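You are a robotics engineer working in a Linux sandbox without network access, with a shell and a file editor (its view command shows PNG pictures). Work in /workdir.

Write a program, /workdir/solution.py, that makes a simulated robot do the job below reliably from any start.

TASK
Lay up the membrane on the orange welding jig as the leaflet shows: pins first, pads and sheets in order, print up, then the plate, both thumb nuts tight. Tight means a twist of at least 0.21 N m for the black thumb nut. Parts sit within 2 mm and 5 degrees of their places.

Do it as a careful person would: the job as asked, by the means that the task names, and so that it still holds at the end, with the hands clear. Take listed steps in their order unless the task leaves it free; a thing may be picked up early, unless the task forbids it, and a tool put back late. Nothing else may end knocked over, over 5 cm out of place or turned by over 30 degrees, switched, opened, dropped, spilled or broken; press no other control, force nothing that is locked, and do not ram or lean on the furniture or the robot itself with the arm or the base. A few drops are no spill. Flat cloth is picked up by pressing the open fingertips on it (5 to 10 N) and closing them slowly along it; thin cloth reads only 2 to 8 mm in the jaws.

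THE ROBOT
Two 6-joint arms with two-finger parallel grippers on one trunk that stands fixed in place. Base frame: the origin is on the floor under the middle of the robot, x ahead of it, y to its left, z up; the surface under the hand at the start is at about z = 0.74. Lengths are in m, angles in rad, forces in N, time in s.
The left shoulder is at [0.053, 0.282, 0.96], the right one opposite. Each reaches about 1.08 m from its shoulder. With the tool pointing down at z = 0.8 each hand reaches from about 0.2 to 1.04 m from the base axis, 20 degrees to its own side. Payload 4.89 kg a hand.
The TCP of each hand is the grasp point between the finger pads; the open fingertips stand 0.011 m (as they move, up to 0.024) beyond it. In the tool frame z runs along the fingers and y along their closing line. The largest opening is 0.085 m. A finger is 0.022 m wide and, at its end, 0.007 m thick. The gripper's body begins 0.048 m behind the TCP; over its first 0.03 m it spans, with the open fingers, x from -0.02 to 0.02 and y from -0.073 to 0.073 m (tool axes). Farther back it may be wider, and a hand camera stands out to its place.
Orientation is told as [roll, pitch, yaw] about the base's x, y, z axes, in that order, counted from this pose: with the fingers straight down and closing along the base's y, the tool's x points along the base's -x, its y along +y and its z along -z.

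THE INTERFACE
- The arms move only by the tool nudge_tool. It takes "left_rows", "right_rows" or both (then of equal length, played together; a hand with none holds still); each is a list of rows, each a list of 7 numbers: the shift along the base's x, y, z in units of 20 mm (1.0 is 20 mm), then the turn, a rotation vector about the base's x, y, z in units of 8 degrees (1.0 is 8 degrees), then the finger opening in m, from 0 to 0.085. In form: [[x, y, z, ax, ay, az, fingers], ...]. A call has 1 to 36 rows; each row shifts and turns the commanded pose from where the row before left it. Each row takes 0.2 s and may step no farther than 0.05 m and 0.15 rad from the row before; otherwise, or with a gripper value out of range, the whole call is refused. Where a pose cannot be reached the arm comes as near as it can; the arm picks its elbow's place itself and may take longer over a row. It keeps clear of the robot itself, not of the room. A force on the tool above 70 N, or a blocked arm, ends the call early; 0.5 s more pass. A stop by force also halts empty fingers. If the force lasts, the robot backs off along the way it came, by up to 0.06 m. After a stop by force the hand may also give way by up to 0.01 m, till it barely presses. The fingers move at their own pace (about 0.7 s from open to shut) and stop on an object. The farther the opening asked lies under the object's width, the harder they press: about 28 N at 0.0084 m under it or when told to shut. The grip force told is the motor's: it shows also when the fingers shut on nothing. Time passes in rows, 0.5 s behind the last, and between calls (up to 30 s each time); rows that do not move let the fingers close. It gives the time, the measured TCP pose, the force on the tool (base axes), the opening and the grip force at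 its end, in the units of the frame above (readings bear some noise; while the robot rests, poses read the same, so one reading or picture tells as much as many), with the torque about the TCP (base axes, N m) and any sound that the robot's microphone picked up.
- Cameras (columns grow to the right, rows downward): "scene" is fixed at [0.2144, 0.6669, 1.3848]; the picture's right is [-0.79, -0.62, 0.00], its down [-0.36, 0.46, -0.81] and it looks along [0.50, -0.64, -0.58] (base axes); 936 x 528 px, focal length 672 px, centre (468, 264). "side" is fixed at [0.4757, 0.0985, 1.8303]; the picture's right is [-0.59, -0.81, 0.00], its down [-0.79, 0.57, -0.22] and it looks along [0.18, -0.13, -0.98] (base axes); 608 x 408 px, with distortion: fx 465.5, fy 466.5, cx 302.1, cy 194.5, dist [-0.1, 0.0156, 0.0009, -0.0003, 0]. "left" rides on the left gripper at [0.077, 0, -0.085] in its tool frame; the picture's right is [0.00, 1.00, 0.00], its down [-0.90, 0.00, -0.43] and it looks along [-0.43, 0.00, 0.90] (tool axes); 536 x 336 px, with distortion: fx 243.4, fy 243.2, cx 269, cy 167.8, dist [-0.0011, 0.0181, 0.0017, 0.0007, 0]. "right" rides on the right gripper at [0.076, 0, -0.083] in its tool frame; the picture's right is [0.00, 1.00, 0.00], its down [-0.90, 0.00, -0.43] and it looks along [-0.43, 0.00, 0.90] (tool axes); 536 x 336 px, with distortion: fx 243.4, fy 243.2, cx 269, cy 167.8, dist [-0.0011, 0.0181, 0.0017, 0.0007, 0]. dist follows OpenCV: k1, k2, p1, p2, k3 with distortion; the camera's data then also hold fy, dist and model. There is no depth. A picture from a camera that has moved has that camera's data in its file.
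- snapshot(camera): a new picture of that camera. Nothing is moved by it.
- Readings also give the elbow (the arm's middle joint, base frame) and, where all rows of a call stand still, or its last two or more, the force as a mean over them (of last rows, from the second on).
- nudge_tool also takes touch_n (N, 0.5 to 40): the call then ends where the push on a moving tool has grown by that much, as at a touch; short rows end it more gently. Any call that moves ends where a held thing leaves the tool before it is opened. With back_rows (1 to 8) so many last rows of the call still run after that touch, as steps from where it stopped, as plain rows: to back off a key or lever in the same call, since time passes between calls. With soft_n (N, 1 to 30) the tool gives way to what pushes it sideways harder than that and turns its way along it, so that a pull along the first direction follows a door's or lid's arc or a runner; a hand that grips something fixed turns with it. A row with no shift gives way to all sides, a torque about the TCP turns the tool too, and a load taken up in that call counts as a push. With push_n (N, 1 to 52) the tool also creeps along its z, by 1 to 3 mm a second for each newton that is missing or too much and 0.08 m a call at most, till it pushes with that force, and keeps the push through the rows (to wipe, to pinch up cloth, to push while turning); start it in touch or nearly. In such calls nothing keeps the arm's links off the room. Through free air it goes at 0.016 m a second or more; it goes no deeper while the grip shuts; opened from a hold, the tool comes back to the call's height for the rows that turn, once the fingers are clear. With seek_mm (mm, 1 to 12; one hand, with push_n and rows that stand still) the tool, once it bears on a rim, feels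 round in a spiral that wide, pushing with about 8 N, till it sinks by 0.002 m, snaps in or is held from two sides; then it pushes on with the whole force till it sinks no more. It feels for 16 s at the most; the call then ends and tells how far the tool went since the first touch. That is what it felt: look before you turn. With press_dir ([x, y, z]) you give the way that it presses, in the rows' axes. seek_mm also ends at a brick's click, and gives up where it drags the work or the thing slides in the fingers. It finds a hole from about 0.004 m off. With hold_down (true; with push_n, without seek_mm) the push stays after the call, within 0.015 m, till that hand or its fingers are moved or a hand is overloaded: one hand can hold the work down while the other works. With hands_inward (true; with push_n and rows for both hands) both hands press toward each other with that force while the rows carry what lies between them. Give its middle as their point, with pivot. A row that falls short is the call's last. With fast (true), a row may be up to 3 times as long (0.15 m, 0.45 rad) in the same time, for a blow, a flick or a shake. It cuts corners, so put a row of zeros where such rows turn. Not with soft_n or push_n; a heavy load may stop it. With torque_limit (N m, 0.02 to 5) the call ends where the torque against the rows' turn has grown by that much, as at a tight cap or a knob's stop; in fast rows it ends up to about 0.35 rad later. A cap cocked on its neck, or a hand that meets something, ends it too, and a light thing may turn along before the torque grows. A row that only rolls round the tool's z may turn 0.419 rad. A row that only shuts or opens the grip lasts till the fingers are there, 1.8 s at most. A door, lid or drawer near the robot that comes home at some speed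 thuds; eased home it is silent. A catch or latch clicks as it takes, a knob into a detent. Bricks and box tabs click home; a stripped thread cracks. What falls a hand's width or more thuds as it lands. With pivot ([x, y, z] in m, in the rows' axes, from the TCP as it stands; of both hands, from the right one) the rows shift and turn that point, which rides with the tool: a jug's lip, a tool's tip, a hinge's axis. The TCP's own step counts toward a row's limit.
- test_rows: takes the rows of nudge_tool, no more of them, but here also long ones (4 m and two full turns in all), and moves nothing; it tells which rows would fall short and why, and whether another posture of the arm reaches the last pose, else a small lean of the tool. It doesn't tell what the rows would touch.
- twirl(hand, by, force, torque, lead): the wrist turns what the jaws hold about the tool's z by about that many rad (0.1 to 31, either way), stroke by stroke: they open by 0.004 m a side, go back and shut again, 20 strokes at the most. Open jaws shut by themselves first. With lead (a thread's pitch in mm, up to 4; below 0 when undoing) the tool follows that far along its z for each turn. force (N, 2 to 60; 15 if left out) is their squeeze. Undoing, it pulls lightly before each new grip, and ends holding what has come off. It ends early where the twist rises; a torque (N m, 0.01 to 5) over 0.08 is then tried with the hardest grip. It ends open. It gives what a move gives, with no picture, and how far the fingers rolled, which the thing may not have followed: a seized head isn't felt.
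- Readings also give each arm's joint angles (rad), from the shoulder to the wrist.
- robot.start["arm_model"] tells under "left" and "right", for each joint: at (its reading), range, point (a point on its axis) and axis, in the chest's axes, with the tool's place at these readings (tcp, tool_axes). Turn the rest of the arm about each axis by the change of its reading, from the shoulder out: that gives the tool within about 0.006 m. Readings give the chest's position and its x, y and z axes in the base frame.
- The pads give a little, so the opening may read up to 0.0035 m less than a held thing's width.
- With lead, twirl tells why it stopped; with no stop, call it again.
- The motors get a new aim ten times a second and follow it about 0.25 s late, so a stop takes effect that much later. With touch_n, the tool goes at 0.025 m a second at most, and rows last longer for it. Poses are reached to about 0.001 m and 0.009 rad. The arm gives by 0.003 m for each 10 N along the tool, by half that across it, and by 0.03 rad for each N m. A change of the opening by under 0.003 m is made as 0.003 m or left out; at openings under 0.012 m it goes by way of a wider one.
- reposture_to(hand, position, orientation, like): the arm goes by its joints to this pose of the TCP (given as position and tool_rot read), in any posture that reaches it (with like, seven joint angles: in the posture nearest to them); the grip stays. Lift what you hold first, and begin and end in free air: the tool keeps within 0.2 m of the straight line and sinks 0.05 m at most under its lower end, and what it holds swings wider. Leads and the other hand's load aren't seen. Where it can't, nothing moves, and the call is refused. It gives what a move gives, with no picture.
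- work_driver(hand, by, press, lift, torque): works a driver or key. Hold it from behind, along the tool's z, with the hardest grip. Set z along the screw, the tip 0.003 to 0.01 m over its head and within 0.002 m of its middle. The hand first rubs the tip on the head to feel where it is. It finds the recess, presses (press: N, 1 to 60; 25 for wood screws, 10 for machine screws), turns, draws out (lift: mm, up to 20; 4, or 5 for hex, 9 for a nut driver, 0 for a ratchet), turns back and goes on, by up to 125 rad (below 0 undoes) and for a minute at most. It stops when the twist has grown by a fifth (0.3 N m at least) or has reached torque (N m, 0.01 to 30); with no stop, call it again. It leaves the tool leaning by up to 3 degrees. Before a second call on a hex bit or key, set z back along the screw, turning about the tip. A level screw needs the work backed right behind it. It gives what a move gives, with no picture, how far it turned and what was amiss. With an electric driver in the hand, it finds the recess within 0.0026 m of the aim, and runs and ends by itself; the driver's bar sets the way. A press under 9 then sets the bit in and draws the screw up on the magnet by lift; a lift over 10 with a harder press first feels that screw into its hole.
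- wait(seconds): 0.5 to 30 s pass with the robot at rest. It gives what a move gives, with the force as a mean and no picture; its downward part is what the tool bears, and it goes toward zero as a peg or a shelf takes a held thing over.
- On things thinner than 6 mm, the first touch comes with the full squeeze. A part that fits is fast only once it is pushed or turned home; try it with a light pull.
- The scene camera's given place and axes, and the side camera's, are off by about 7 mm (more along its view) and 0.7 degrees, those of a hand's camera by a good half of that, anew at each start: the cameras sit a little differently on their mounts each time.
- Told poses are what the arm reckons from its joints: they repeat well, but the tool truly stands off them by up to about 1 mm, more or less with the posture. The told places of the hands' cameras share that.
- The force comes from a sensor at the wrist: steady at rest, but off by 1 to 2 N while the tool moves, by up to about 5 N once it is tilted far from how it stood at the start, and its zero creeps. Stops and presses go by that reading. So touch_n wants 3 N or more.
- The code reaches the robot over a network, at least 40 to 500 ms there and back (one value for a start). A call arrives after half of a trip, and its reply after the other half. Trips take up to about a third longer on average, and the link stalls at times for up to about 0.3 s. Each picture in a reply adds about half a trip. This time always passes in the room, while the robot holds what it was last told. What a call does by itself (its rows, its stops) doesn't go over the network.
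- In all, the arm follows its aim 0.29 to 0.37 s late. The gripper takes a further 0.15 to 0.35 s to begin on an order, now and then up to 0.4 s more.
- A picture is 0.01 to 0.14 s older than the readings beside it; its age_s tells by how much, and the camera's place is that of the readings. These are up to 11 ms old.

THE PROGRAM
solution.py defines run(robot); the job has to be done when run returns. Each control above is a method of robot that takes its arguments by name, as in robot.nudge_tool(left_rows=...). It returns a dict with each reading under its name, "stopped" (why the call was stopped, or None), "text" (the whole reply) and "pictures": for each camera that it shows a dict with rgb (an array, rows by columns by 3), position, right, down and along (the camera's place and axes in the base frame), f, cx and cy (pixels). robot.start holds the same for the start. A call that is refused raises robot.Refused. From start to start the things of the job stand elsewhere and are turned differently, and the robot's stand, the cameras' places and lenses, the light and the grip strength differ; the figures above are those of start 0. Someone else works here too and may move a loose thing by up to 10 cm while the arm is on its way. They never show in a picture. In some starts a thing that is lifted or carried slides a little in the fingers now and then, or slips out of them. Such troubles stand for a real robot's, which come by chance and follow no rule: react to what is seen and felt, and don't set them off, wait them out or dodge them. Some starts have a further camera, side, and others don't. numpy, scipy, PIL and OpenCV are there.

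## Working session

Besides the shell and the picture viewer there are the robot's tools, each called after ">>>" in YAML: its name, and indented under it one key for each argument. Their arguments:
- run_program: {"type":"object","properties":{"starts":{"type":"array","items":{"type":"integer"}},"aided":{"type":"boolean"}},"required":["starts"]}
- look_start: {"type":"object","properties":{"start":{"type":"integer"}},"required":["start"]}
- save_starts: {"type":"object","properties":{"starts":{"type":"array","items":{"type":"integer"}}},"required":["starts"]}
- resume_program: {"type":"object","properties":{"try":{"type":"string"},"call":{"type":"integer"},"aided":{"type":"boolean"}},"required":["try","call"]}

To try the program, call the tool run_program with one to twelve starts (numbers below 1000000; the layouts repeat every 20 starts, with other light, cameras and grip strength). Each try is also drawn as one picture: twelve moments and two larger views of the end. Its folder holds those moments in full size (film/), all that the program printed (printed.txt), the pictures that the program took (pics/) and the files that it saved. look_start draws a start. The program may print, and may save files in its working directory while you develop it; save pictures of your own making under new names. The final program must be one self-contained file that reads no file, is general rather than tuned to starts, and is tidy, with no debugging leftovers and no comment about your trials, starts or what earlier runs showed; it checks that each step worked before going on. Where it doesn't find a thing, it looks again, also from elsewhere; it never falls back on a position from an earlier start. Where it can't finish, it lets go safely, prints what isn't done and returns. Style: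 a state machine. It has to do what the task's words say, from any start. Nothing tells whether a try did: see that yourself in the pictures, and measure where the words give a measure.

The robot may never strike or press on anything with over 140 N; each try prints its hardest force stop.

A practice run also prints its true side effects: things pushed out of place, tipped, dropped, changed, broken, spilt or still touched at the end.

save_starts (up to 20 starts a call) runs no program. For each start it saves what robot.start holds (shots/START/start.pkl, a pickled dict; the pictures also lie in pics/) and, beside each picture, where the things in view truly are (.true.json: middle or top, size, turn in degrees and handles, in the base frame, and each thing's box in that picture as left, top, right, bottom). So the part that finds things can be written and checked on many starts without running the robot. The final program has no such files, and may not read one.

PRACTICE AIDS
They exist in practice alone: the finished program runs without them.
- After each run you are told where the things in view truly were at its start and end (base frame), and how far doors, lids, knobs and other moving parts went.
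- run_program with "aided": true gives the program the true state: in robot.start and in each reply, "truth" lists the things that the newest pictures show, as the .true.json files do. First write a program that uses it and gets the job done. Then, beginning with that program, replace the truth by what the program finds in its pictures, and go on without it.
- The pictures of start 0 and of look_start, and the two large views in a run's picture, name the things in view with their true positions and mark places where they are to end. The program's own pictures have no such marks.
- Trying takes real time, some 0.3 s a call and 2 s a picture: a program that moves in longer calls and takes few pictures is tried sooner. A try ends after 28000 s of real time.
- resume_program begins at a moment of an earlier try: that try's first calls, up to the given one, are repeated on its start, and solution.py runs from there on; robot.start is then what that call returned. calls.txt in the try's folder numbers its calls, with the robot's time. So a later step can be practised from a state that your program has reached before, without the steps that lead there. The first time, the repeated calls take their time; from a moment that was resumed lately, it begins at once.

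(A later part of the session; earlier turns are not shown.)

```bash
cd /workdir && cat dev/src/a_head.py dev/src/b_view.py dev/src/c_fit.py
```

```text
"""Lay up the membrane stack on the welding jig.

A state machine (class Job) finds the jig, calibrates both hand cameras on it, surveys the
bench and then works through the leaflet: three pins, pad, green, yellow, white and blue
sheet, pad, plate and two thumb nuts.  Lengths are in m, angles in rad, forces in N.
"""
from copy import copy
from dataclasses import dataclass, replace
from functools import lru_cache
from itertools import islice, product

import cv2
import numpy as np
from scipy import ndimage
from scipy.spatial.transform import Rotation

BENCH = 0.74                        # height of the bench as told; refined by touch

# The jig, in its own frame: origin on the bench under its middle, y along the bed.
BASE_SIZE = (0.110, 0.290, 0.012)
BED_SIZE = (0.044, 0.250, 0.028)
BUSHINGS = ((0.0, -0.082), (0.012, 0.082), (-0.012, 0.082))
STUDS = ((0.0, 0.108), (0.0, -0.108))
STUD_SIZE = (0.008, 0.008, 0.059)
SCREWS = ((0.045, 0.135), (-0.045, 0.135), (0.045, -0.135), (-0.045, -0.135))
SCREW_RADIUS = 0.0037
LABEL = (-0.040, 0.0164, 0.121)     # its middle's x, its width and its length
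PIN_SEAT = 0.016                    # height of a seated pin's foot

# The parts. Each has its origin in the middle of its underside and lies as it will on the jig.
SIZES = {'pin': (0.010, 0.010, 0.029), 'nut': (0.030, 0.030, 0.017),
         'pad': (0.050, 0.250, 0.003), 'plate': (0.050, 0.250, 0.008),
         'green': (0.050, 0.250, 0.001), 'yellow': (0.050, 0.250, 0.001),
         'white': (0.050, 0.250, 0.001), 'blue': (0.050, 0.250, 0.001)}
LEAFLET = ('pin', 'pin', 'pin', 'pad', 'green', 'yellow', 'white', 'blue', 'pad', 'plate', 'nut', 'nut')
LAYERS = ('pad', 'green', 'yellow', 'blue', 'white', 'plate')
PROFILES = {'pin': ((0.005, 0.0), (0.005, 0.0225), (0.0045, 0.025), (0.0027, 0.029)),      # radius and height
            'nut': ((0.008, 0.0), (0.0145, 0.007), (0.0145, 0.017))}
NUT_LEAN = 0.75                     # at which a nut rests on its boss and its rim
PIN_TIP_RADIUS, BORE_RADIUS = 0.003, 0.004
PIN_HOLE_RADIUS, STUD_HOLE_RADIUS = 0.0056, 0.0052

# What else stands on the bench.
RACK_HEIGHT, RACK_BARS, RACK_OVERHANG = 0.028, (-0.075, 0.0, 0.075), 0.042
HOLDER_SIZE = (0.030, 0.126, 0.010)
BOARD_SIZE, BOARD_SLOPE = (0.330, 0.420, 0.004), 0.95       # the leaflet's sloping board

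# Colours as log(red / green) and log(blue / green).
HUES = {'mat': (-0.42, -0.18), 'grey': (0.0, -0.02), 'jig': (0.60, -0.33), 'pad': (0.80, -0.20),
        'green': (-0.83, -0.30), 'yellow': (0.15, -0.94), 'blue': (-0.65, 0.55)}
BRASS = (0.28, -1.0)

UP = np.array([0.0, 0.0, 1.0])
FINGERS_DOWN = np.diag([-1.0, 1.0, -1.0])
WIDE_OPEN, FINGER_WIDTH = 0.085, 0.022


class Trouble(Exception):
    """A step did not work."""


# ---------------------------------------------------------------- geometry

def turn(vector):
    return Rotation.from_rotvec(vector).as_matrix()


def turn_vector(matrix):
    return Rotation.from_matrix(matrix).as_rotvec()


def unit(vector):
    return vector / np.linalg.norm(vector, axis=-1, keepdims=True)


def wrap(angle, period=2 * np.pi):
    return (angle + period / 2) % period - period / 2


class Pose:
    """A place p and axes R; calling it maps points from its own frame."""

    def __init__(self, p=(0, 0, 0), R=None):
        self.p = np.array(p, float)
        self.R = np.eye(3) if R is None else R

    @classmethod
    def flat(cls, x, y, z, yaw=0.0):
        return cls((x, y, z), turn(yaw * UP))

    def __call__(self, points):
        return np.asarray(points, float) @ self.R.T + self.p

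    def __mul__(self, other):
        return Pose(self(other.p), self.R @ other.R)

    def inverse(self):
        return Pose(-self.R.T @ self.p, self.R.T)

    def shifted(self, shift):
        return Pose(self.p + shift, self.R)

    def nudged(self, step):
        """Shifted by step[:3] and turned by step[3:], both in its own axes."""
        return self * Pose(step[:3], turn(step[3:6]))

    def tipped(self, angle):
        return self * Pose(R=turn((angle, 0, 0)))

    def toward(self, other, share):
        return Pose(self.p + share * (other.p - self.p), self.R @ turn(share * turn_vector(self.R.T @ other.R)))

    def near(self, other, distance, angle):
        return np.linalg.norm(other.p - self.p) < distance and np.linalg.norm(turn_vector(self.R.T @ other.R)) < angle

    @property
    def yaw(self):
        return np.arctan2(-self.R[0, 1], self.R[1, 1])

    @property
    def tilt(self):
        return np.arccos(np.clip(self.R[2, 2], -1, 1))

    @property
    def hinge(self):
        """The yaw of a level frame that has this pose's z axis once it is tipped by the tilt."""
        return np.arctan2(self.R[0, 2], -self.R[1, 2])


def tool_axes(yaw, lean=(0.0, 0.0)):
    """Fingers down, turned by yaw, then leaned by a level rotation vector."""
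    return turn([lean[0], lean[1], 0.0]) @ turn(yaw * UP) @ FINGERS_DOWN


def split_axes(R):
    """The inverse of tool_axes: [yaw, lean x, lean y]."""
    axis = np.cross(-UP, R[:, 2])
    sine = np.linalg.norm(axis)
    lean = axis * (np.arctan2(sine, -R[2, 2]) / sine) if sine > 1e-9 else np.zeros(3)
    return np.array([Pose(R=turn(-lean) @ R).yaw, lean[0], lean[1]])


def corners(x, y, z):
    return np.array([(a, b, c) for a in x for b in y for c in z], float)


def discs(*profile):
    """Points on level circles about the z axis, each given by its radius and its height."""
    angles = np.arange(16) * np.pi / 8
    return np.array([(radius * np.cos(a), radius * np.sin(a), z) for radius, z in profile for a in angles])


@dataclass(eq=False)
class Box:
    """A box that stands on the origin of its pose: a part, or something to keep clear of."""
    kind: str
    pose: Pose
    size: tuple = None
    placed: bool = False

    def __post_init__(self):
        self.size = np.array(SIZES[self.kind] if self.size is None else self.size, float)

    @classmethod
    def about(cls, kind, middle):
        return cls(kind, middle * Pose((0, 0, -SIZES[kind][2] / 2)))

    @property
    def middle(self):
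        return self.pose(self.size * UP / 2)

    @property
    def top(self):
        return self.corners()[:, 2].max()

    @property
    def upright(self):
        return self.pose.tilt < 0.1

    def corners(self, margin=0.0):
        x, y, z = self.size / (2, 2, 1) + margin
        return self.pose(corners((-x, x), (-y, y), (0.0, z)))

    def hull(self):
        """Points that span its shape."""
        return self.pose(discs((0, 0), *PROFILES[self.kind])) if self.kind in PROFILES else self.corners()

    def coincides(self, other):
        """Whether two parts can only be sightings of the same thing."""
        if self.kind in LAYERS:
            alike = self.kind == other.kind or {self.kind, other.kind} == {'white', 'plate'}
            return alike and not other.placed and other.covers(self.middle)
        distance = np.linalg.norm(self.middle - other.middle)
        return other.kind in PROFILES and distance < 0.42 * (self.size[0] + other.size[0])

    def covers(self, points, margin=0.0):
        """Whether points lie over it."""
        plan = self.pose.inverse()(np.asarray(points) * (1, 1, 0) + self.middle * UP)[..., :2]
        return np.all(abs(plan) < self.size[:2] / 2 + margin, -1)


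def fingertip(opening):
    """How far the fingertips stand beyond the TCP."""
    return np.interp(opening, [0.01, 0.02, 0.03, 0.05, 0.066, 0.085],
                     [0.0243, 0.0241, 0.0237, 0.0211, 0.0172, 0.011])


@lru_cache
def hand_pieces(opening):
    """The gripper as convex pieces in the tool frame, each given by 8 corners."""
    tip, y = fingertip(opening), opening / 2

    def piece(near, far):
        return np.vstack([corners((-x, x), ys, (z,)) for x, ys, z in (near, far)])

    finger = [piece((0.011, (y, y + 0.007), tip), (0.011, (y, y + 0.008), tip - 0.038)),
              piece((0.008, (y, y + 0.011), tip - 0.007), (0.008, (y, y + 0.018), tip - 0.036)),
              piece((0.015, (y + 0.002, y + 0.018), tip - 0.036),
                    (0.020, (0.6 * y, y + 0.036), tip - 0.062)),
              piece((0.020, (0.6 * y, y + 0.036), tip - 0.062), (0.020, (0.0, 0.070), -0.078))]
    palm = piece((0.020, (-0.03, 0.03), -0.048), (0.038, (-0.04, 0.04), -0.078))
    return np.array(finger + [p * (1, -1, 1) for p in finger] + [palm])


UPPER_HAND = np.array([corners((0.030, 0.100), (-0.030, 0.030), (-0.125, -0.066)),      # the camera
                       corners((-0.045, 0.045), (-0.050, 0.050), (-0.140, -0.078)),
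                       corners((-0.060, 0.060), (-0.060, 0.060), (-0.300, -0.140))])


def hand_solids(tool, opening):
    return tool(np.vstack([hand_pieces(opening), UPPER_HAND]))


def gaps(solids, axes, boxes):
    """For each box, at least how far it is from convex solids whose edges run near these axes."""
    own = np.array([box.pose.R.T for box in boxes])
    crossed = np.cross(own[:, :, None], axes.T).reshape(-1, 9, 3)
    lines = unit(np.concatenate([own, np.broadcast_to(axes.T, own.shape), crossed + 1e-6 * UP], 1))
    middle = np.einsum('blk,bk->bl', lines, [box.middle for box in boxes])
    half = np.einsum('blk,bk->bl', abs(lines @ own.transpose(0, 2, 1)), [box.size / 2 for box in boxes])
    along = (solids @ lines.reshape(-1, 3).T).reshape(*solids.shape[:2], *middle.shape) - middle
    return (np.maximum(along.min(1), -along.max(1)) - half).max(2).min(0)


# ---------------------------------------------------------------- pictures

class View:
    """A picture from a hand camera, with the correction of that camera's mounting."""

    def __init__(self, picture, tool, opening, mounting):
        self.rgb = picture['rgb'].astype(np.float32)
        u, _, vt = np.linalg.svd(np.array([picture[k] for k in ('right', 'down', 'along')]).T)
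        self.told = Pose(picture['position'], u @ vt)
        self.focal = np.array([picture['f'], picture.get('fy', picture['f'])])
        self.centre = np.array([picture['cx'], picture['cy']])
        self.dist = np.array(picture.get('dist', np.zeros(5)), float)
        self.tool, self.opening = tool, opening
        self.remount(mounting)

    def remount(self, mounting):
        self.camera = self.told.nudged(mounting)
        self.clear = np.zeros(self.rgb.shape[:2], np.float32)
        self.clear[3:-1, 1:-1] = 1
        for piece in hand_pieces(self.opening):
            self.cover(self.clear, self.tool(piece))
        self.clear = cv2.erode(self.clear, np.ones((5, 5), np.uint8))

    def nudged(self, change):
        other = copy(self)
        other.camera = self.camera.nudged(change)
        return other

    def without(self, boxes):
        """The same view, blind wherever one of the boxes shows."""
        other = copy(self)
        other.clear = self.clear.copy()
        for box in boxes:
            self.cover(other.clear, box.corners(0.001))
        return other

    def project(self, points):
        q = (np.asarray(points, float) - self.camera.p) @ self.camera.R
        depth = np.maximum(q[..., 2], 1e-3)
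        x, y = np.clip(q[..., 0] / depth, -9, 9), np.clip(q[..., 1] / depth, -9, 9)
        r2 = np.minimum(x * x + y * y, 2.0)
        k1, k2, p1, p2, k3 = self.dist
        gain = 1 + r2 * (k1 + r2 * (k2 + r2 * k3))
        return self.centre + self.focal * np.stack(
            [x * gain + 2 * p1 * x * y + p2 * (r2 + 2 * x * x),
             y * gain + 2 * p2 * x * y + p1 * (r2 + 2 * y * y)], -1)

    def pixel_size(self, point):
        return np.linalg.norm(point - self.camera.p) / self.focal[0]

    def faces(self, points, slant=1.6):
        """Whether it looks down on points steeply enough."""
        sight = points - self.camera.p
        return np.hypot(sight[..., 0], sight[..., 1]) < -slant * sight[..., 2]

    def colours(self, points):
        """The colours of those of a two-dimensional array of points that are in view."""
        pixels = self.project(points)
        return self.sample(self.rgb, pixels)[self.sample(self.clear, pixels) > 0.99]

    def shows(self, point):
        return self.faces(point, 1.2) and len(self.colours([[point]])) > 0

    def cover(self, mask, points):
        """Strike a convex solid, as far as it is in front of the camera, out of a mask."""
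        between = (points + np.linspace(0, 1, 12)[:, None, None, None] * (points[:, None] - points)).reshape(-1, 3)
        q = (between - self.camera.p) @ self.camera.R
        between = between[np.hypot(q[:, 0], q[:, 1]) < 4 * q[:, 2]]
        if len(between):
            cv2.fillConvexPoly(mask, cv2.convexHull(np.round(self.project(between)).astype(np.int32)), 0)

    @staticmethod
    def sample(image, pixels):
        """Values of an image at a two-dimensional array of pixel places."""
        pixels = pixels.astype(np.float32)
        return cv2.remap(image, pixels[..., 0], pixels[..., 1], cv2.INTER_LINEAR)


# ---------------------------------------------------------------- fitting outlines to pictures
# An outline is an array of rows [point, tangent]; seen from above, its inside lies on the left.

def ring(x, y, z, radius, count=14):
    angle = np.arange(count) * 2 * np.pi / count
    c, s, zero = np.cos(angle), np.sin(angle), np.zeros(count)
    return np.stack([x + radius * c, y + radius * s, z + zero, -s, c, zero], -1)


def rectangle(x, y, z, width, length, step=0.004):
    rows = []
    for tx, ty in ((0, 1), (-1, 0), (0, -1), (1, 0)):
        half = (length if ty else width) / 2 - 0.003
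        for along in np.linspace(-half, half, int(2 * half / step) + 2):
            rows.append([x + ty * width / 2 + tx * along, y - tx * length / 2 + ty * along, z, tx, ty, 0])
    return np.array(rows)


def hole(outline):
    return outline * (1, 1, 1, -1, -1, -1)


def sharp_edges(outline, eye, depth):
    """Those top edges of a solid that show no side face, of this depth, to the eye."""
    sight = eye - outline[:, :3]
    return outline[depth * np.sum(sight * np.cross(outline[:, 3:], UP), 1) < 0.0004 * sight[:, 2]]


def trace(view, away, outline, pose, reach):
    """Look for an edge within reach pixels of each point of an outline.

    The image away grows across the edge; with three channels, it is about zero inside.
    """
    at = view.project(pose(outline[:, :3]))
    along = unit(view.project(pose(outline[:, :3] + 1e-4 * outline[:, 3:])) - at + 1e-9)
    out = along[:, ::-1] * (-1, 1)
    steps = np.arange(-reach - 2, reach + 2.1, 0.5)
    lines = at[:, None] + steps[:, None] * out[:, None]
    profile = sum(view.sample(away, lines + k * along[:, None]) for k in (-1, 0, 1)) / 3
    rise = ndimage.gaussian_filter1d(profile, 1.5, axis=1, order=1, mode='nearest')
    if away.ndim == 3:
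        beyond = np.minimum(np.arange(len(steps)) + 4, len(steps) - 1)
        rise = np.sum(rise * unit(profile[:, beyond] + 1e-3), -1)
    nearness = (abs(steps) <= reach) / (1 + 0.5 * (steps / reach) ** 2)
    best = np.clip(np.argmax(rise * nearness, 1), 1, len(steps) - 2)
    before, peak, after = (rise[np.arange(len(best)), best + k] for k in (-1, 0, 1))
    offset = steps[best] + np.clip((before - after) / np.minimum(before + after - 2 * peak, -1e-9), -2, 2) / 4
    seen = view.sample(view.clear, lines).min(1) > 0.99
    strength = np.where(seen & (peak > 0.9 * np.maximum(before, after)), np.clip(peak / 4 - 0.2, 0, 1), 0)
    return at + offset[:, None] * out, out, strength, seen


@dataclass
class Fit:
    pose: Pose
    mounting: np.ndarray        # what the cameras have to be nudged by
    share: float                # how much of the outline in view lies on an edge
    count: int                  # how many of its points do


def fit_outline(sights, pose, spread, mounting_spread=(0,) * 6, reaches=(5, 3, 2, 2), bleed=0.05):
    """Fit a pose to sights: each is a view, an image as trace takes it, and an outline.

    The spreads tell how far the pose (in its own axes) and the cameras may be off, and bleed by
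    how many pixels all edges may seem grown or shrunk.
    """
    spread = np.r_[spread, mounting_spread, bleed]
    free = np.flatnonzero(spread)
    change = np.zeros(13)

    def misses(change):
        moved = pose.nudged(change[:6])
        return change[12] + np.concatenate([
            np.sum((view.nudged(change[6:12]).project(moved(outline[:, :3])) - place) * out, 1)
            for (view, _, outline), (place, out, _, _) in zip(sights, edges)])

    for reach in reaches:
        edges = [trace(view.nudged(change[6:12]), away, outline, pose.nudged(change[:6]), reach)
                 for view, away, outline in sights]
        strength = np.concatenate([edge[2] for edge in edges])
        start, miss = change.copy(), misses(change)
        slopes = np.array([(misses(change + 1e-3 * spread * np.eye(13)[k]) - miss) * 1e3 for k in free])
        for scale in reach * np.array([1, 0.7, 0.5, 0.35, 0.3, 0.3]):
            left = miss + (change - start)[free] / spread[free] @ slopes
            weighted = slopes * strength / (1 + (left / scale) ** 2) ** 2
            pull = weighted @ left + change[free] / spread[free]
            change[free] -= np.linalg.solve(weighted @ slopes.T + np.eye(len(free)), pull) * spread[free]
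    good = int(np.sum((abs(misses(change)) < 0.8) & (strength > 0.2)))
    seen = sum(edge[3].sum() for edge in edges)
    return Fit(pose.nudged(change[:6]), change[6:12], good / max(seen, 1), good)


# ---------------------------------------------------------------- fitting silhouettes to pictures

COMPASS = discs((1.0, 0.0))[:, :2] @ turn(0.05 * UP)[:2, :2]


def contrast(view, evidence, solids, band):
    """For each convex solid, from -1 to 1: the evidence in a band inside its silhouette, less that outside."""
    pixels = view.project(solids)
    hull = np.take_along_axis(pixels, np.argmax(pixels @ COMPASS.T, 1)[..., None], 1)
    edge = np.roll(hull, -1, 1) - hull
    length = np.linalg.norm(edge, axis=-1)
    inward = unit(edge[..., ::-1] * (-1, 1) + 1e-9) * band / view.pixel_size(solids[0].mean(0))
    along = hull[:, :, None] + edge[:, :, None] * ((np.arange(9) + 0.5) / 9)[:, None]
    depth = inward[:, :, None] * np.tile([0.25, 0.6, 1.0], 3)[:, None]
    inside, outside = (view.sample(evidence, places.reshape(len(solids), -1, 2)).reshape(*length.shape, -1).mean(-1)
                       for places in (along + depth, along - depth))
    return np.sum((inside - outside) * length, 1) / (2 * length.sum(1) + 1e-6)


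def fit_silhouettes(clues, part, spread, count=160):
    """The best score and pose of a part that a random search finds, within a spread about its middle.

    Each clue is a view, an image of evidence, points that span a solid in the part's frame, and a band.
    """
    middle = Pose(part.middle, part.pose.R)
    half = part.size * UP / 2
    clues = [(view, evidence * view.clear, points - half, band) for view, evidence, points, band in clues]

    def scores(steps):
        axes, places = middle.R @ turn(steps[:, 3:]), middle(steps[:, None, :3])
        return sum(contrast(view, evidence, points @ axes.transpose(0, 2, 1) + places, band)
                   for view, evidence, points, band in clues) / len({clue[0] for clue in clues})

    random = np.random.default_rng(0)
    mean, covariance = np.zeros(6), np.diag(np.square(spread))
    for _ in range(9):
        steps = np.vstack([mean, random.multivariate_normal(mean, covariance, count)])
        best = steps[np.argsort(-scores(steps))[:count // 8]]
        mean, covariance = best.mean(0), 0.7 * np.cov(best.T) + 0.3 * covariance
    return scores(mean[None])[0], middle.nudged(mean) * Pose(-half)
```

```bash
cd /workdir && cat dev/src/d_find.py
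```

```text
# ---------------------------------------------------------------- evidence in pictures, from -1 (no) to 1 (yes)

def hue(rgb):
    log = np.log(rgb + 4)
    return log[..., ::2] - log[..., 1:2]


def hue_distances(rgb):
    red, blue = np.moveaxis(hue(rgb), -1, 0)
    return {name: np.hypot(red - known[0], blue - known[1]) for name, known in HUES.items()}


def colour_evidence(rgb, name):
    """Whether the hue is nearer to this one than to any other; the two reds count as one."""
    distance = hue_distances(rgb)
    own = np.min([distance.pop(key) for key in (('jig', 'pad') if name in ('jig', 'pad') else (name,))], 0)
    return np.clip((np.min(list(distance.values()), 0) - own) / 0.2, -1, 1)


def light_evidence(rgb):
    return np.minimum(colour_evidence(rgb, 'grey'), np.clip((rgb[..., 0] - 80) / 20, -1, 1))


def dark_evidence(rgb):
    return np.minimum(colour_evidence(rgb, 'grey'), np.clip((135 - rgb[..., 0]) / 30, -1, 1))


def layer_evidence(rgb, kind, near_jig=False):
    if kind in ('white', 'plate'):
        return light_evidence(rgb)
    evidence = colour_evidence(rgb, kind)
    if kind == 'green':     # in glare its hue comes close to the mat's
        return np.maximum(evidence, np.clip((rgb[..., 1] - rgb[..., 0] - 65) / 15, -1, 1))
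    if kind == 'pad' and near_jig:
        distance = hue_distances(rgb)
        return np.clip((distance['jig'] - distance['pad']) / 0.1, -1, evidence)
    return evidence


def brass_evidence(rgb):
    return np.clip(1.6 - np.linalg.norm(hue(rgb) - np.float32(BRASS), axis=-1) / 0.2, -1, 1)


def nut_evidence(rgb):
    return np.maximum(dark_evidence(rgb), brass_evidence(rgb))


def stands_out(image, size):
    """By how much things less than size pixels wide exceed their surroundings."""
    return cv2.morphologyEx(image, cv2.MORPH_TOPHAT, cv2.getStructuringElement(cv2.MORPH_ELLIPSE, (int(size) | 1,) * 2))


def steel_evidence(rgb, pixel_size):
    """Something slender that is greyer and paler than what it lies on."""
    grey = -hue_distances(rgb)['grey']
    greyer, paler = (stands_out(image, 0.02 / pixel_size) for image in (grey, np.log(rgb.min(-1) + 6)))
    evidence = np.maximum(np.minimum(greyer / 0.12 - 2, paler / 0.1 - 1), paler / 0.25 - 2)
    return np.clip(np.minimum(evidence, (grey + 0.38) / 0.08), -1, 1)


def bore_evidence(rgb, pixel_size):
    return np.clip(3 * stands_out(-np.log(rgb.mean(-1) + 6), 0.018 / pixel_size) - 1, -1, 1)


# ---------------------------------------------------------------- searching for patterns

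def within(x, y, width, length):
    return (abs(x) < width / 2) & (abs(y) < length / 2)


def framed(x, y, width, length, margin):
    """A pattern that asks for evidence inside a rectangle and for none around it."""
    return 2.0 * within(x, y, width, length) - within(x, y, width + 2 * margin, length + 2 * margin)


def ringed(x, y, radius, inner, outer):
    """A pattern that asks for evidence inside a circle and for none in a ring around it."""
    distance = np.hypot(x, y)
    return 1.0 * (distance < radius) - ((inner < distance) & (distance < outer))


def degrees(*arguments):
    return np.radians(np.arange(*arguments))


class Chart:
    """A grid over an area (middle and half sides) on which views are merged and searched."""

    def __init__(self, area, z, cell):
        self.cell = cell
        axes = [middle + np.arange(-half, half, cell) for middle, half in zip(*area)]
        self.points = np.stack(np.meshgrid(*axes, [z], indexing='ij'), -1)[:, :, 0]

    def inside(self, box):
        covered = np.zeros(self.points.shape[:2], np.uint8)
        cells = (box.corners() - self.points[0, 0])[:, 1::-1] / self.cell
        return cv2.fillConvexPoly(covered, cv2.convexHull(np.round(cells).astype(np.int32)), 1) > 0

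    def merge(self, views, measure):
        """The mean of measure(rgb) over the views, near ones first, and how many see each cell."""
        total, weights, count = np.zeros((3, *self.points.shape[:2]), np.float32)
        for view in views:
            near = view.faces(self.points)
            if near.any():
                part = ndimage.find_objects(near.astype(int))[0]
                pixels = view.project(self.points[part])
                seen = near[part] & (view.sample(view.clear, pixels) > 0.99)
                weight = seen / np.sum((self.points[part] - view.camera.p) ** 2, -1) ** 2
                rgb = np.where(seen[..., None], view.sample(view.rgb, pixels), np.float32(255))
                total[part] += weight * measure(rgb)
                weights[part] += weight
                count[part] += seen
        return total / np.maximum(weights, 1e-6), count

    def search(self, evidence, pattern, size, yaws, least, allowed=True):
        """Poses at which the evidence matches pattern(x, y), the best first, each with its score."""
        steps = np.arange(-int(size / self.cell), int(size / self.cell) + 1) * self.cell
        x, y = np.meshgrid(steps, steps, indexing='ij')
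        best, angle = np.zeros((2, *evidence.shape), np.float32)
        for yaw in yaws:
            c, s = np.cos(yaw), np.sin(yaw)
            kernel = pattern(c * x + s * y, c * y - s * x).astype(np.float32)
            for side in (kernel > 0, kernel < 0):
                kernel[side] /= 2 * abs(kernel[side].sum())
            score = cv2.filter2D(evidence, -1, kernel, borderType=cv2.BORDER_CONSTANT) * allowed
            angle[score > best] = yaw
            best = np.maximum(best, score)
        while best.max() > least:
            cell = np.unravel_index(np.argmax(best), best.shape)
            yield Pose.flat(*self.points[cell], angle[cell]), best[cell]
            best[np.linalg.norm(self.points[..., :2] - self.points[cell][:2], axis=-1) < min(size, 0.04)] = 0


# ---------------------------------------------------------------- the fixed things

def find_jig(views, area, bench):
    def pattern(x, y):
        return framed(x, y, *BASE_SIZE[:2], 0.016) - 4.0 * within(x - LABEL[0], y, *LABEL[1:])

    chart = Chart(area, bench + BASE_SIZE[2], 0.003)
    evidence, _ = chart.merge(views, lambda rgb: colour_evidence(rgb, 'jig'))
    for pose, _ in chart.search(evidence, pattern, 0.18, degrees(-180, 180, 4), 0.5):
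        return pose.shifted(-BASE_SIZE[2] * UP)
    return None


def fit_jig(views, pose):
    """The jig's pose together with the mounting of the camera that took the views."""
    top = BASE_SIZE[2]
    marks = [hole(rectangle(LABEL[0], 0, top, *LABEL[1:]))]
    marks += [hole(ring(x, y, top + 0.0005, SCREW_RADIUS, 10)) for x, y in SCREWS]
    edges = rectangle(0, 0, top, *BASE_SIZE[:2])
    sights = [(view, view.rgb[..., 1] - view.rgb[..., 0],
               np.vstack([sharp_edges(edges, pose.inverse()(view.camera.p), top), *marks])) for view in views]
    return fit_outline(sights, pose, (0.01, 0.01, 0, 0, 0, 0.05), (0.004,) * 3 + (0.01,) * 3,
                       reaches=(20, 14, 8, 4, 2, 2))


def find_holder(views, area, bench):
    def pattern(x, y):
        return framed(x, y, *HOLDER_SIZE[:2], 0.008)

    chart = Chart(area, bench + HOLDER_SIZE[2], 0.0015)
    evidence, _ = chart.merge(views, dark_evidence)
    for pose, _ in chart.search(evidence, pattern, 0.08, degrees(-90, 90, 2), 0.5):
        return [Box('holder', pose.shifted(-HOLDER_SIZE[2] * UP), HOLDER_SIZE)]
    return []


def find_leaflet(views, area, bench):
    """The leaflet's board, found by its foot, with its stand and the wall behind it."""
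    width = BOARD_SIZE[1]

    def pattern(x, y):
        ends = within(x - 0.004, abs(y) - width / 2 - 0.015, 0.016, 0.030)
        return 1.0 * within(x - 0.006, y, 0.012, width) - within(x + 0.005, y, 0.010, width) - 4.0 * ends

    chart = Chart(area, bench + 0.002, 0.002)
    evidence, _ = chart.merge(views, light_evidence)
    for foot, _ in chart.search(evidence, pattern, 0.25, degrees(-30, 30, 0.75), 0.55):
        slope = foot * Pose(R=turn((0, -BOARD_SLOPE, 0)))
        return [Box('leaflet', slope * Pose((BOARD_SIZE[0] / 2, 0, -BOARD_SIZE[2])), BOARD_SIZE),
                Box('leaflet', foot * Pose((0.145, 0, 0)), (0.10, width, 0.13)),
                Box('wall', Pose(foot.p + (0.26, 0, 0)), (0.10, 2.0, 1.0))]
    return []


# ---------------------------------------------------------------- fitting the parts

def layer_outline(kind):
    width, length, top = SIZES[kind]
    holes = [ring(x, y, top, PIN_HOLE_RADIUS) for x, y in BUSHINGS]
    holes += [ring(x, y, top, STUD_HOLE_RADIUS) for x, y in STUDS]
    return np.vstack([rectangle(0, 0, top, width, length), hole(np.vstack(holes))])


def fit_layer(views, kind, pose, spread, reaches):
    """Fit a sheet, a pad or the plate by where its own colour ends."""
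    top = SIZES[kind][2]
    plain = pose([[(x, y, top) for x in (-0.018, -0.012, 0.012, 0.018) for y in np.arange(-0.12, 0.121, 0.005)
                   if kind in ('pad', 'plate') or abs(y) > 0.09]])
    sights = []
    for view in views:
        own = view.colours(plain)
        if len(own) > 8:
            outline = sharp_edges(layer_outline(kind), pose.inverse()(view.camera.p), top)
            sights.append((view, view.rgb - np.median(own, 0), outline))
    return fit_outline(sights, pose, spread, reaches=reaches, bleed=0.3) if sights else Fit(pose, None, 0.0, 0)


def fit_held_layer(view, kind, grip):
    """Fit a layer in the jaws, which may have slid or tipped from where the grip had it."""
    def merit(fit):
        change = grip * view.tool.inverse() * fit.pose
        return fit.count - 100 * change.tilt - 500 * np.linalg.norm(change.p)

    guesses = [view.tool.nudged((slide, 0, sink, 0, tip, 0)) * grip.inverse()
               for tip, slide, sink in product(np.linspace(-0.3, 0.3, 13), np.linspace(-0.009, 0.009, 7),
                                               (-0.004, 0.0, 0.004))]
    return max((fit_layer([view], kind, guess, (0.001, 0.002, 0.002, 0.025, 0.01, 0.01), (4, 2, 2))
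                for guess in guesses), key=merit)


def shows_on_top(view, kind, under, pose):
    """Whether the plain ends of a layer at this pose have its colour rather than that of the one under it."""
    ends = pose([corners((-0.018, -0.012, 0.012, 0.018), (-0.12, -0.1, 0.1, 0.12), (0,))])
    distance = hue_distances(view.colours(ends))
    own, other = (distance.get(name, distance['grey']) for name in (kind, under))
    return np.sum(own < other) > max(3, 0.7 * len(own))


def fit_nut(views, pose, spread):
    """Fit an upright nut by its rim and its dark bore."""
    radius, height = PROFILES['nut'][-1]
    top = pose([discs((0.6 * radius, height))])
    sights = []
    for view in views:
        rim = sharp_edges(ring(0, 0, height, radius, 36), pose.inverse()(view.camera.p), 0.003)
        own = np.median(view.sample(view.rgb, view.project(top)), 1)
        sights += [(view, (view.rgb - own) * 150 / (own.mean() + 20), rim),
                   (view, 60 * np.log(view.rgb.mean(-1) + 6), ring(0, 0, height, BORE_RADIUS))]
    return fit_outline(sights, pose, spread, bleed=0.2)


def fit_tipped_nut(views, part):
    """Scores and poses of a nut, from each way that it can rest, by its knob, its boss and its bore."""
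    boss, _, (_, height) = PROFILES['nut']
    clues = []
    for view in views:
        bore = bore_evidence(view.rgb, view.pixel_size(part.middle))
        clues += [(view, nut_evidence(view.rgb), discs(*PROFILES['nut']), 0.005),
                  (view, 0.6 * brass_evidence(view.rgb), discs(boss), 0.003),
                  (view, 0.4 * bore, discs((BORE_RADIUS, height)), 0.003),
                  (view, 0.2 * bore, discs((BORE_RADIUS, 0.0)), 0.003)]
    for tilt, yaw in [(0, 0), (np.pi, 0), *product((NUT_LEAN, np.pi / 2), degrees(0, 360, 90))]:
        guess = Box.about('nut', Pose.flat(*part.middle, yaw).tipped(tilt))
        yield fit_silhouettes(clues, guess, (0.003, 0.003, 0.003, 0.3, 0.3, 0), 100)


def fit_pin(views, pose):
    """Fit a standing pin by the flat of its tip."""
    tip = ring(0, 0, SIZES['pin'][2], PIN_TIP_RADIUS)
    for reach in (4, 2):
        middle = pose(tip[None, :, :3] * (0.3, 0.3, 1))
        sights = [(view, view.rgb - view.sample(view.rgb, view.project(middle)).mean(1), tip) for view in views]
        fit = fit_outline(sights, pose, (0.002, 0.002, 0.003, 0, 0, 0), reaches=(reach, 2), bleed=0.2)
        pose = fit.pose
    return fit


def fit_lying_pin(views, part):
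    """Scores and poses of a lying pin, with its tip at either end."""
    shape = discs(*PROFILES['pin'])
    clues = [(view, steel_evidence(view.rgb, view.pixel_size(part.middle)), shape, 0.002) for view in views]
    for end in (0, np.pi):
        guess = Box.about('pin', Pose(part.middle, turn(end * UP) @ part.pose.R))
        yield fit_silhouettes(clues, guess, (0.002, 0.002, 0.002, 0.06, 0.06, 0))


def refit(views, part):
    """Scores, from 0 to about 1, and poses at which the views show a part near its own pose."""
    if part.kind in LAYERS:
        spread = (0.004, 0.004, 0.004, 0.01, 0.002 if part.pose.tilt < 0.02 else 0.05, 0.04)
        fit = max((fit_layer(views, part.kind, part.pose * Pose.flat(0, 0, 0, end), spread, (8, 5, 3, 2, 2))
                   for end in (0, np.pi)), key=lambda fit: fit.count)
        return [(fit.share * (fit.count > 40 and abs(fit.pose.p[2] - part.pose.p[2]) < 0.008), fit.pose)]
    views = [view for view in views if view.shows(part.middle)]
    if not views:
        return [(0.0, part.pose)]
    if part.kind == 'pin' and part.pose.tilt < 0.6:
        fit = fit_pin(views, part.pose)
    elif part.upright:
        fit = fit_nut(views, part.pose, (0.003, 0.003, 0.002, 0, 0, 0))
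    else:
        return list((fit_lying_pin if part.kind == 'pin' else fit_tipped_nut)(views, part))
    return [(fit.share, fit.pose)]


# ---------------------------------------------------------------- looking for the parts

class Scan:
    """Guesses, each a score and a Box, at parts that rest on the bench, the racks or the holder."""
    tip_heights = (0.030,)

    def __init__(self, bench, views, area, kind):
        self.bench, self.views, self.area, self.kind = bench, views, area, kind

    def guesses(self):
        return {'pin': self.pins, 'nut': self.nuts}.get(self.kind, self.layers)()

    def evidence(self, chart, measure, hidden):
        hidden = self.bench.boxes() if hidden is None else hidden
        return chart.merge([view.without(hidden) for view in self.views], measure)

    def peaks(self, height, cell, measure, pattern, size, yaws=(0.0,), hidden=None, most=5):
        """The places where a pattern shows best at a height, other than on known things (or just on these)."""
        chart = Chart(self.area, self.bench.height + height, cell)
        evidence, count = self.evidence(chart, measure, hidden)
        return islice(chart.search(evidence, pattern, size, yaws, 0.3, count > 1), most)

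    def layers(self):
        kind = self.kind
        width, length, thickness = SIZES[kind]

        def pattern(x, y):
            holes = sum(np.hypot(x - a, y - b) < 0.005 for a, b in BUSHINGS + STUDS)
            printed = within(x, y, width - 0.008, 0.145) & (kind not in ('pad', 'plate'))
            return framed(x, y, width, length, 0.008) - 4.0 * holes - printed

        top = thickness + (0.0 if kind == 'plate' else RACK_HEIGHT)
        for pose, score in self.peaks(top, 0.002, lambda rgb: layer_evidence(rgb, kind), pattern, 0.14,
                                      degrees(-180, 180, 4), self.bench.boxes('rack'), 3):
            yield score, Box(kind, pose.shifted(-thickness * UP))

    def nut_peaks(self, height):
        return self.peaks(height, 0.0015, nut_evidence, lambda x, y: ringed(x, y, 0.012, 0.018, 0.026), 0.03, most=3)

    def nuts(self):
        height = SIZES['nut'][2]
        for pose, score in self.nut_peaks(height):
            yield score, Box('nut', pose.shifted(-height * UP))

    def pins(self):
        """A standing pin mirrors its surroundings and shows only its tip; a lying one shows whole."""
        width, _, length = SIZES['pin']

        def steel(rgb):
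            return steel_evidence(rgb, 0.001)

        def tip(x, y):
            return ringed(x, y, PIN_TIP_RADIUS, 0.006, 0.010)

        def body(x, y):
            around = 1.0 * within(x, y, width + 0.012, length + 0.013) - within(x, y, width + 0.004, length + 0.005)
            return within(x, y, width - 0.003, length - 0.003) - around

        hidden = self.bench.boxes('holder', 'jig', 'plate', 'pin')
        for height in self.tip_heights:
            for pose, score in self.peaks(height, 0.001, steel, tip, 0.012, hidden=hidden):
                yield score, Box('pin', pose.shifted(-length * UP))
        for pose, score in self.peaks(width / 2, 0.001, steel, body, 0.024, degrees(0, 180, 10), most=3):
            yield score + 0.2, Box.about('pin', pose.tipped(np.pi / 2))


class FallScan(Scan):
    """Guesses at parts that have fallen, onto anything and any way up: they are new since the first views."""
    tip_heights = (0.020, 0.029)

    def evidence(self, chart, measure, hidden):
        if self.kind not in LAYERS:     # heights count from whatever lies on the bench
            rises = [chart.inside(box) * (box.top - self.bench.height) for box in self.bench.supports()]
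            chart.points[..., 2] += np.max(rises, 0)
        gone = [part for part in self.bench.first_parts if part.kind == self.kind]
        then, seen = chart.merge([view.without(gone) for view in self.bench.first_views], measure)
        now, count = super().evidence(chart, measure, hidden or [])
        return np.clip(now - cv2.dilate(np.where(seen, then, np.float32(-1)), None) - 1, -1, 1), count

    def layers(self):
        kind = self.kind
        width, length, thickness = SIZES[kind]
        face = corners((-width / 2, width / 2), (-length / 2, length / 2), (thickness,))

        def measure(rgb):
            return layer_evidence(rgb, kind, near_jig=True)

        views = [view.without(self.bench.of_kind(kind)) for view in self.views]
        for height in (0.01, 0.035, 0.06):
            for pose, score in self.peaks(height, 0.003, measure, lambda x, y: framed(x, y, width, length, 0.012),
                                          0.15, degrees(-90, 90, 4), most=2):
                sights = [(view, measure(view.rgb)) for view in views if view.faces(pose.p)]
                for band, spread in ((0.012, (0.008, 0.012, 0.012, 0.1, 0.3, 0.05)),
                                     (0.004, (0.002, 0.003, 0.003, 0.02, 0.1, 0.01))):
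                    _, pose = fit_silhouettes([(*sight, face, band) for sight in sights], Box(kind, pose), spread)
                yield score, Box(kind, pose)

    def nuts(self):
        for pose, score in self.nut_peaks(0.011):
            yield score, Box.about('nut', pose.tipped(NUT_LEAN))
        for seat, rise in product(self.bench.seats('nut'), (0.001, 0.005, 0.009)):
            yield 0.5, Box('nut', self.bench.jig * Pose(seat + rise * UP))
```

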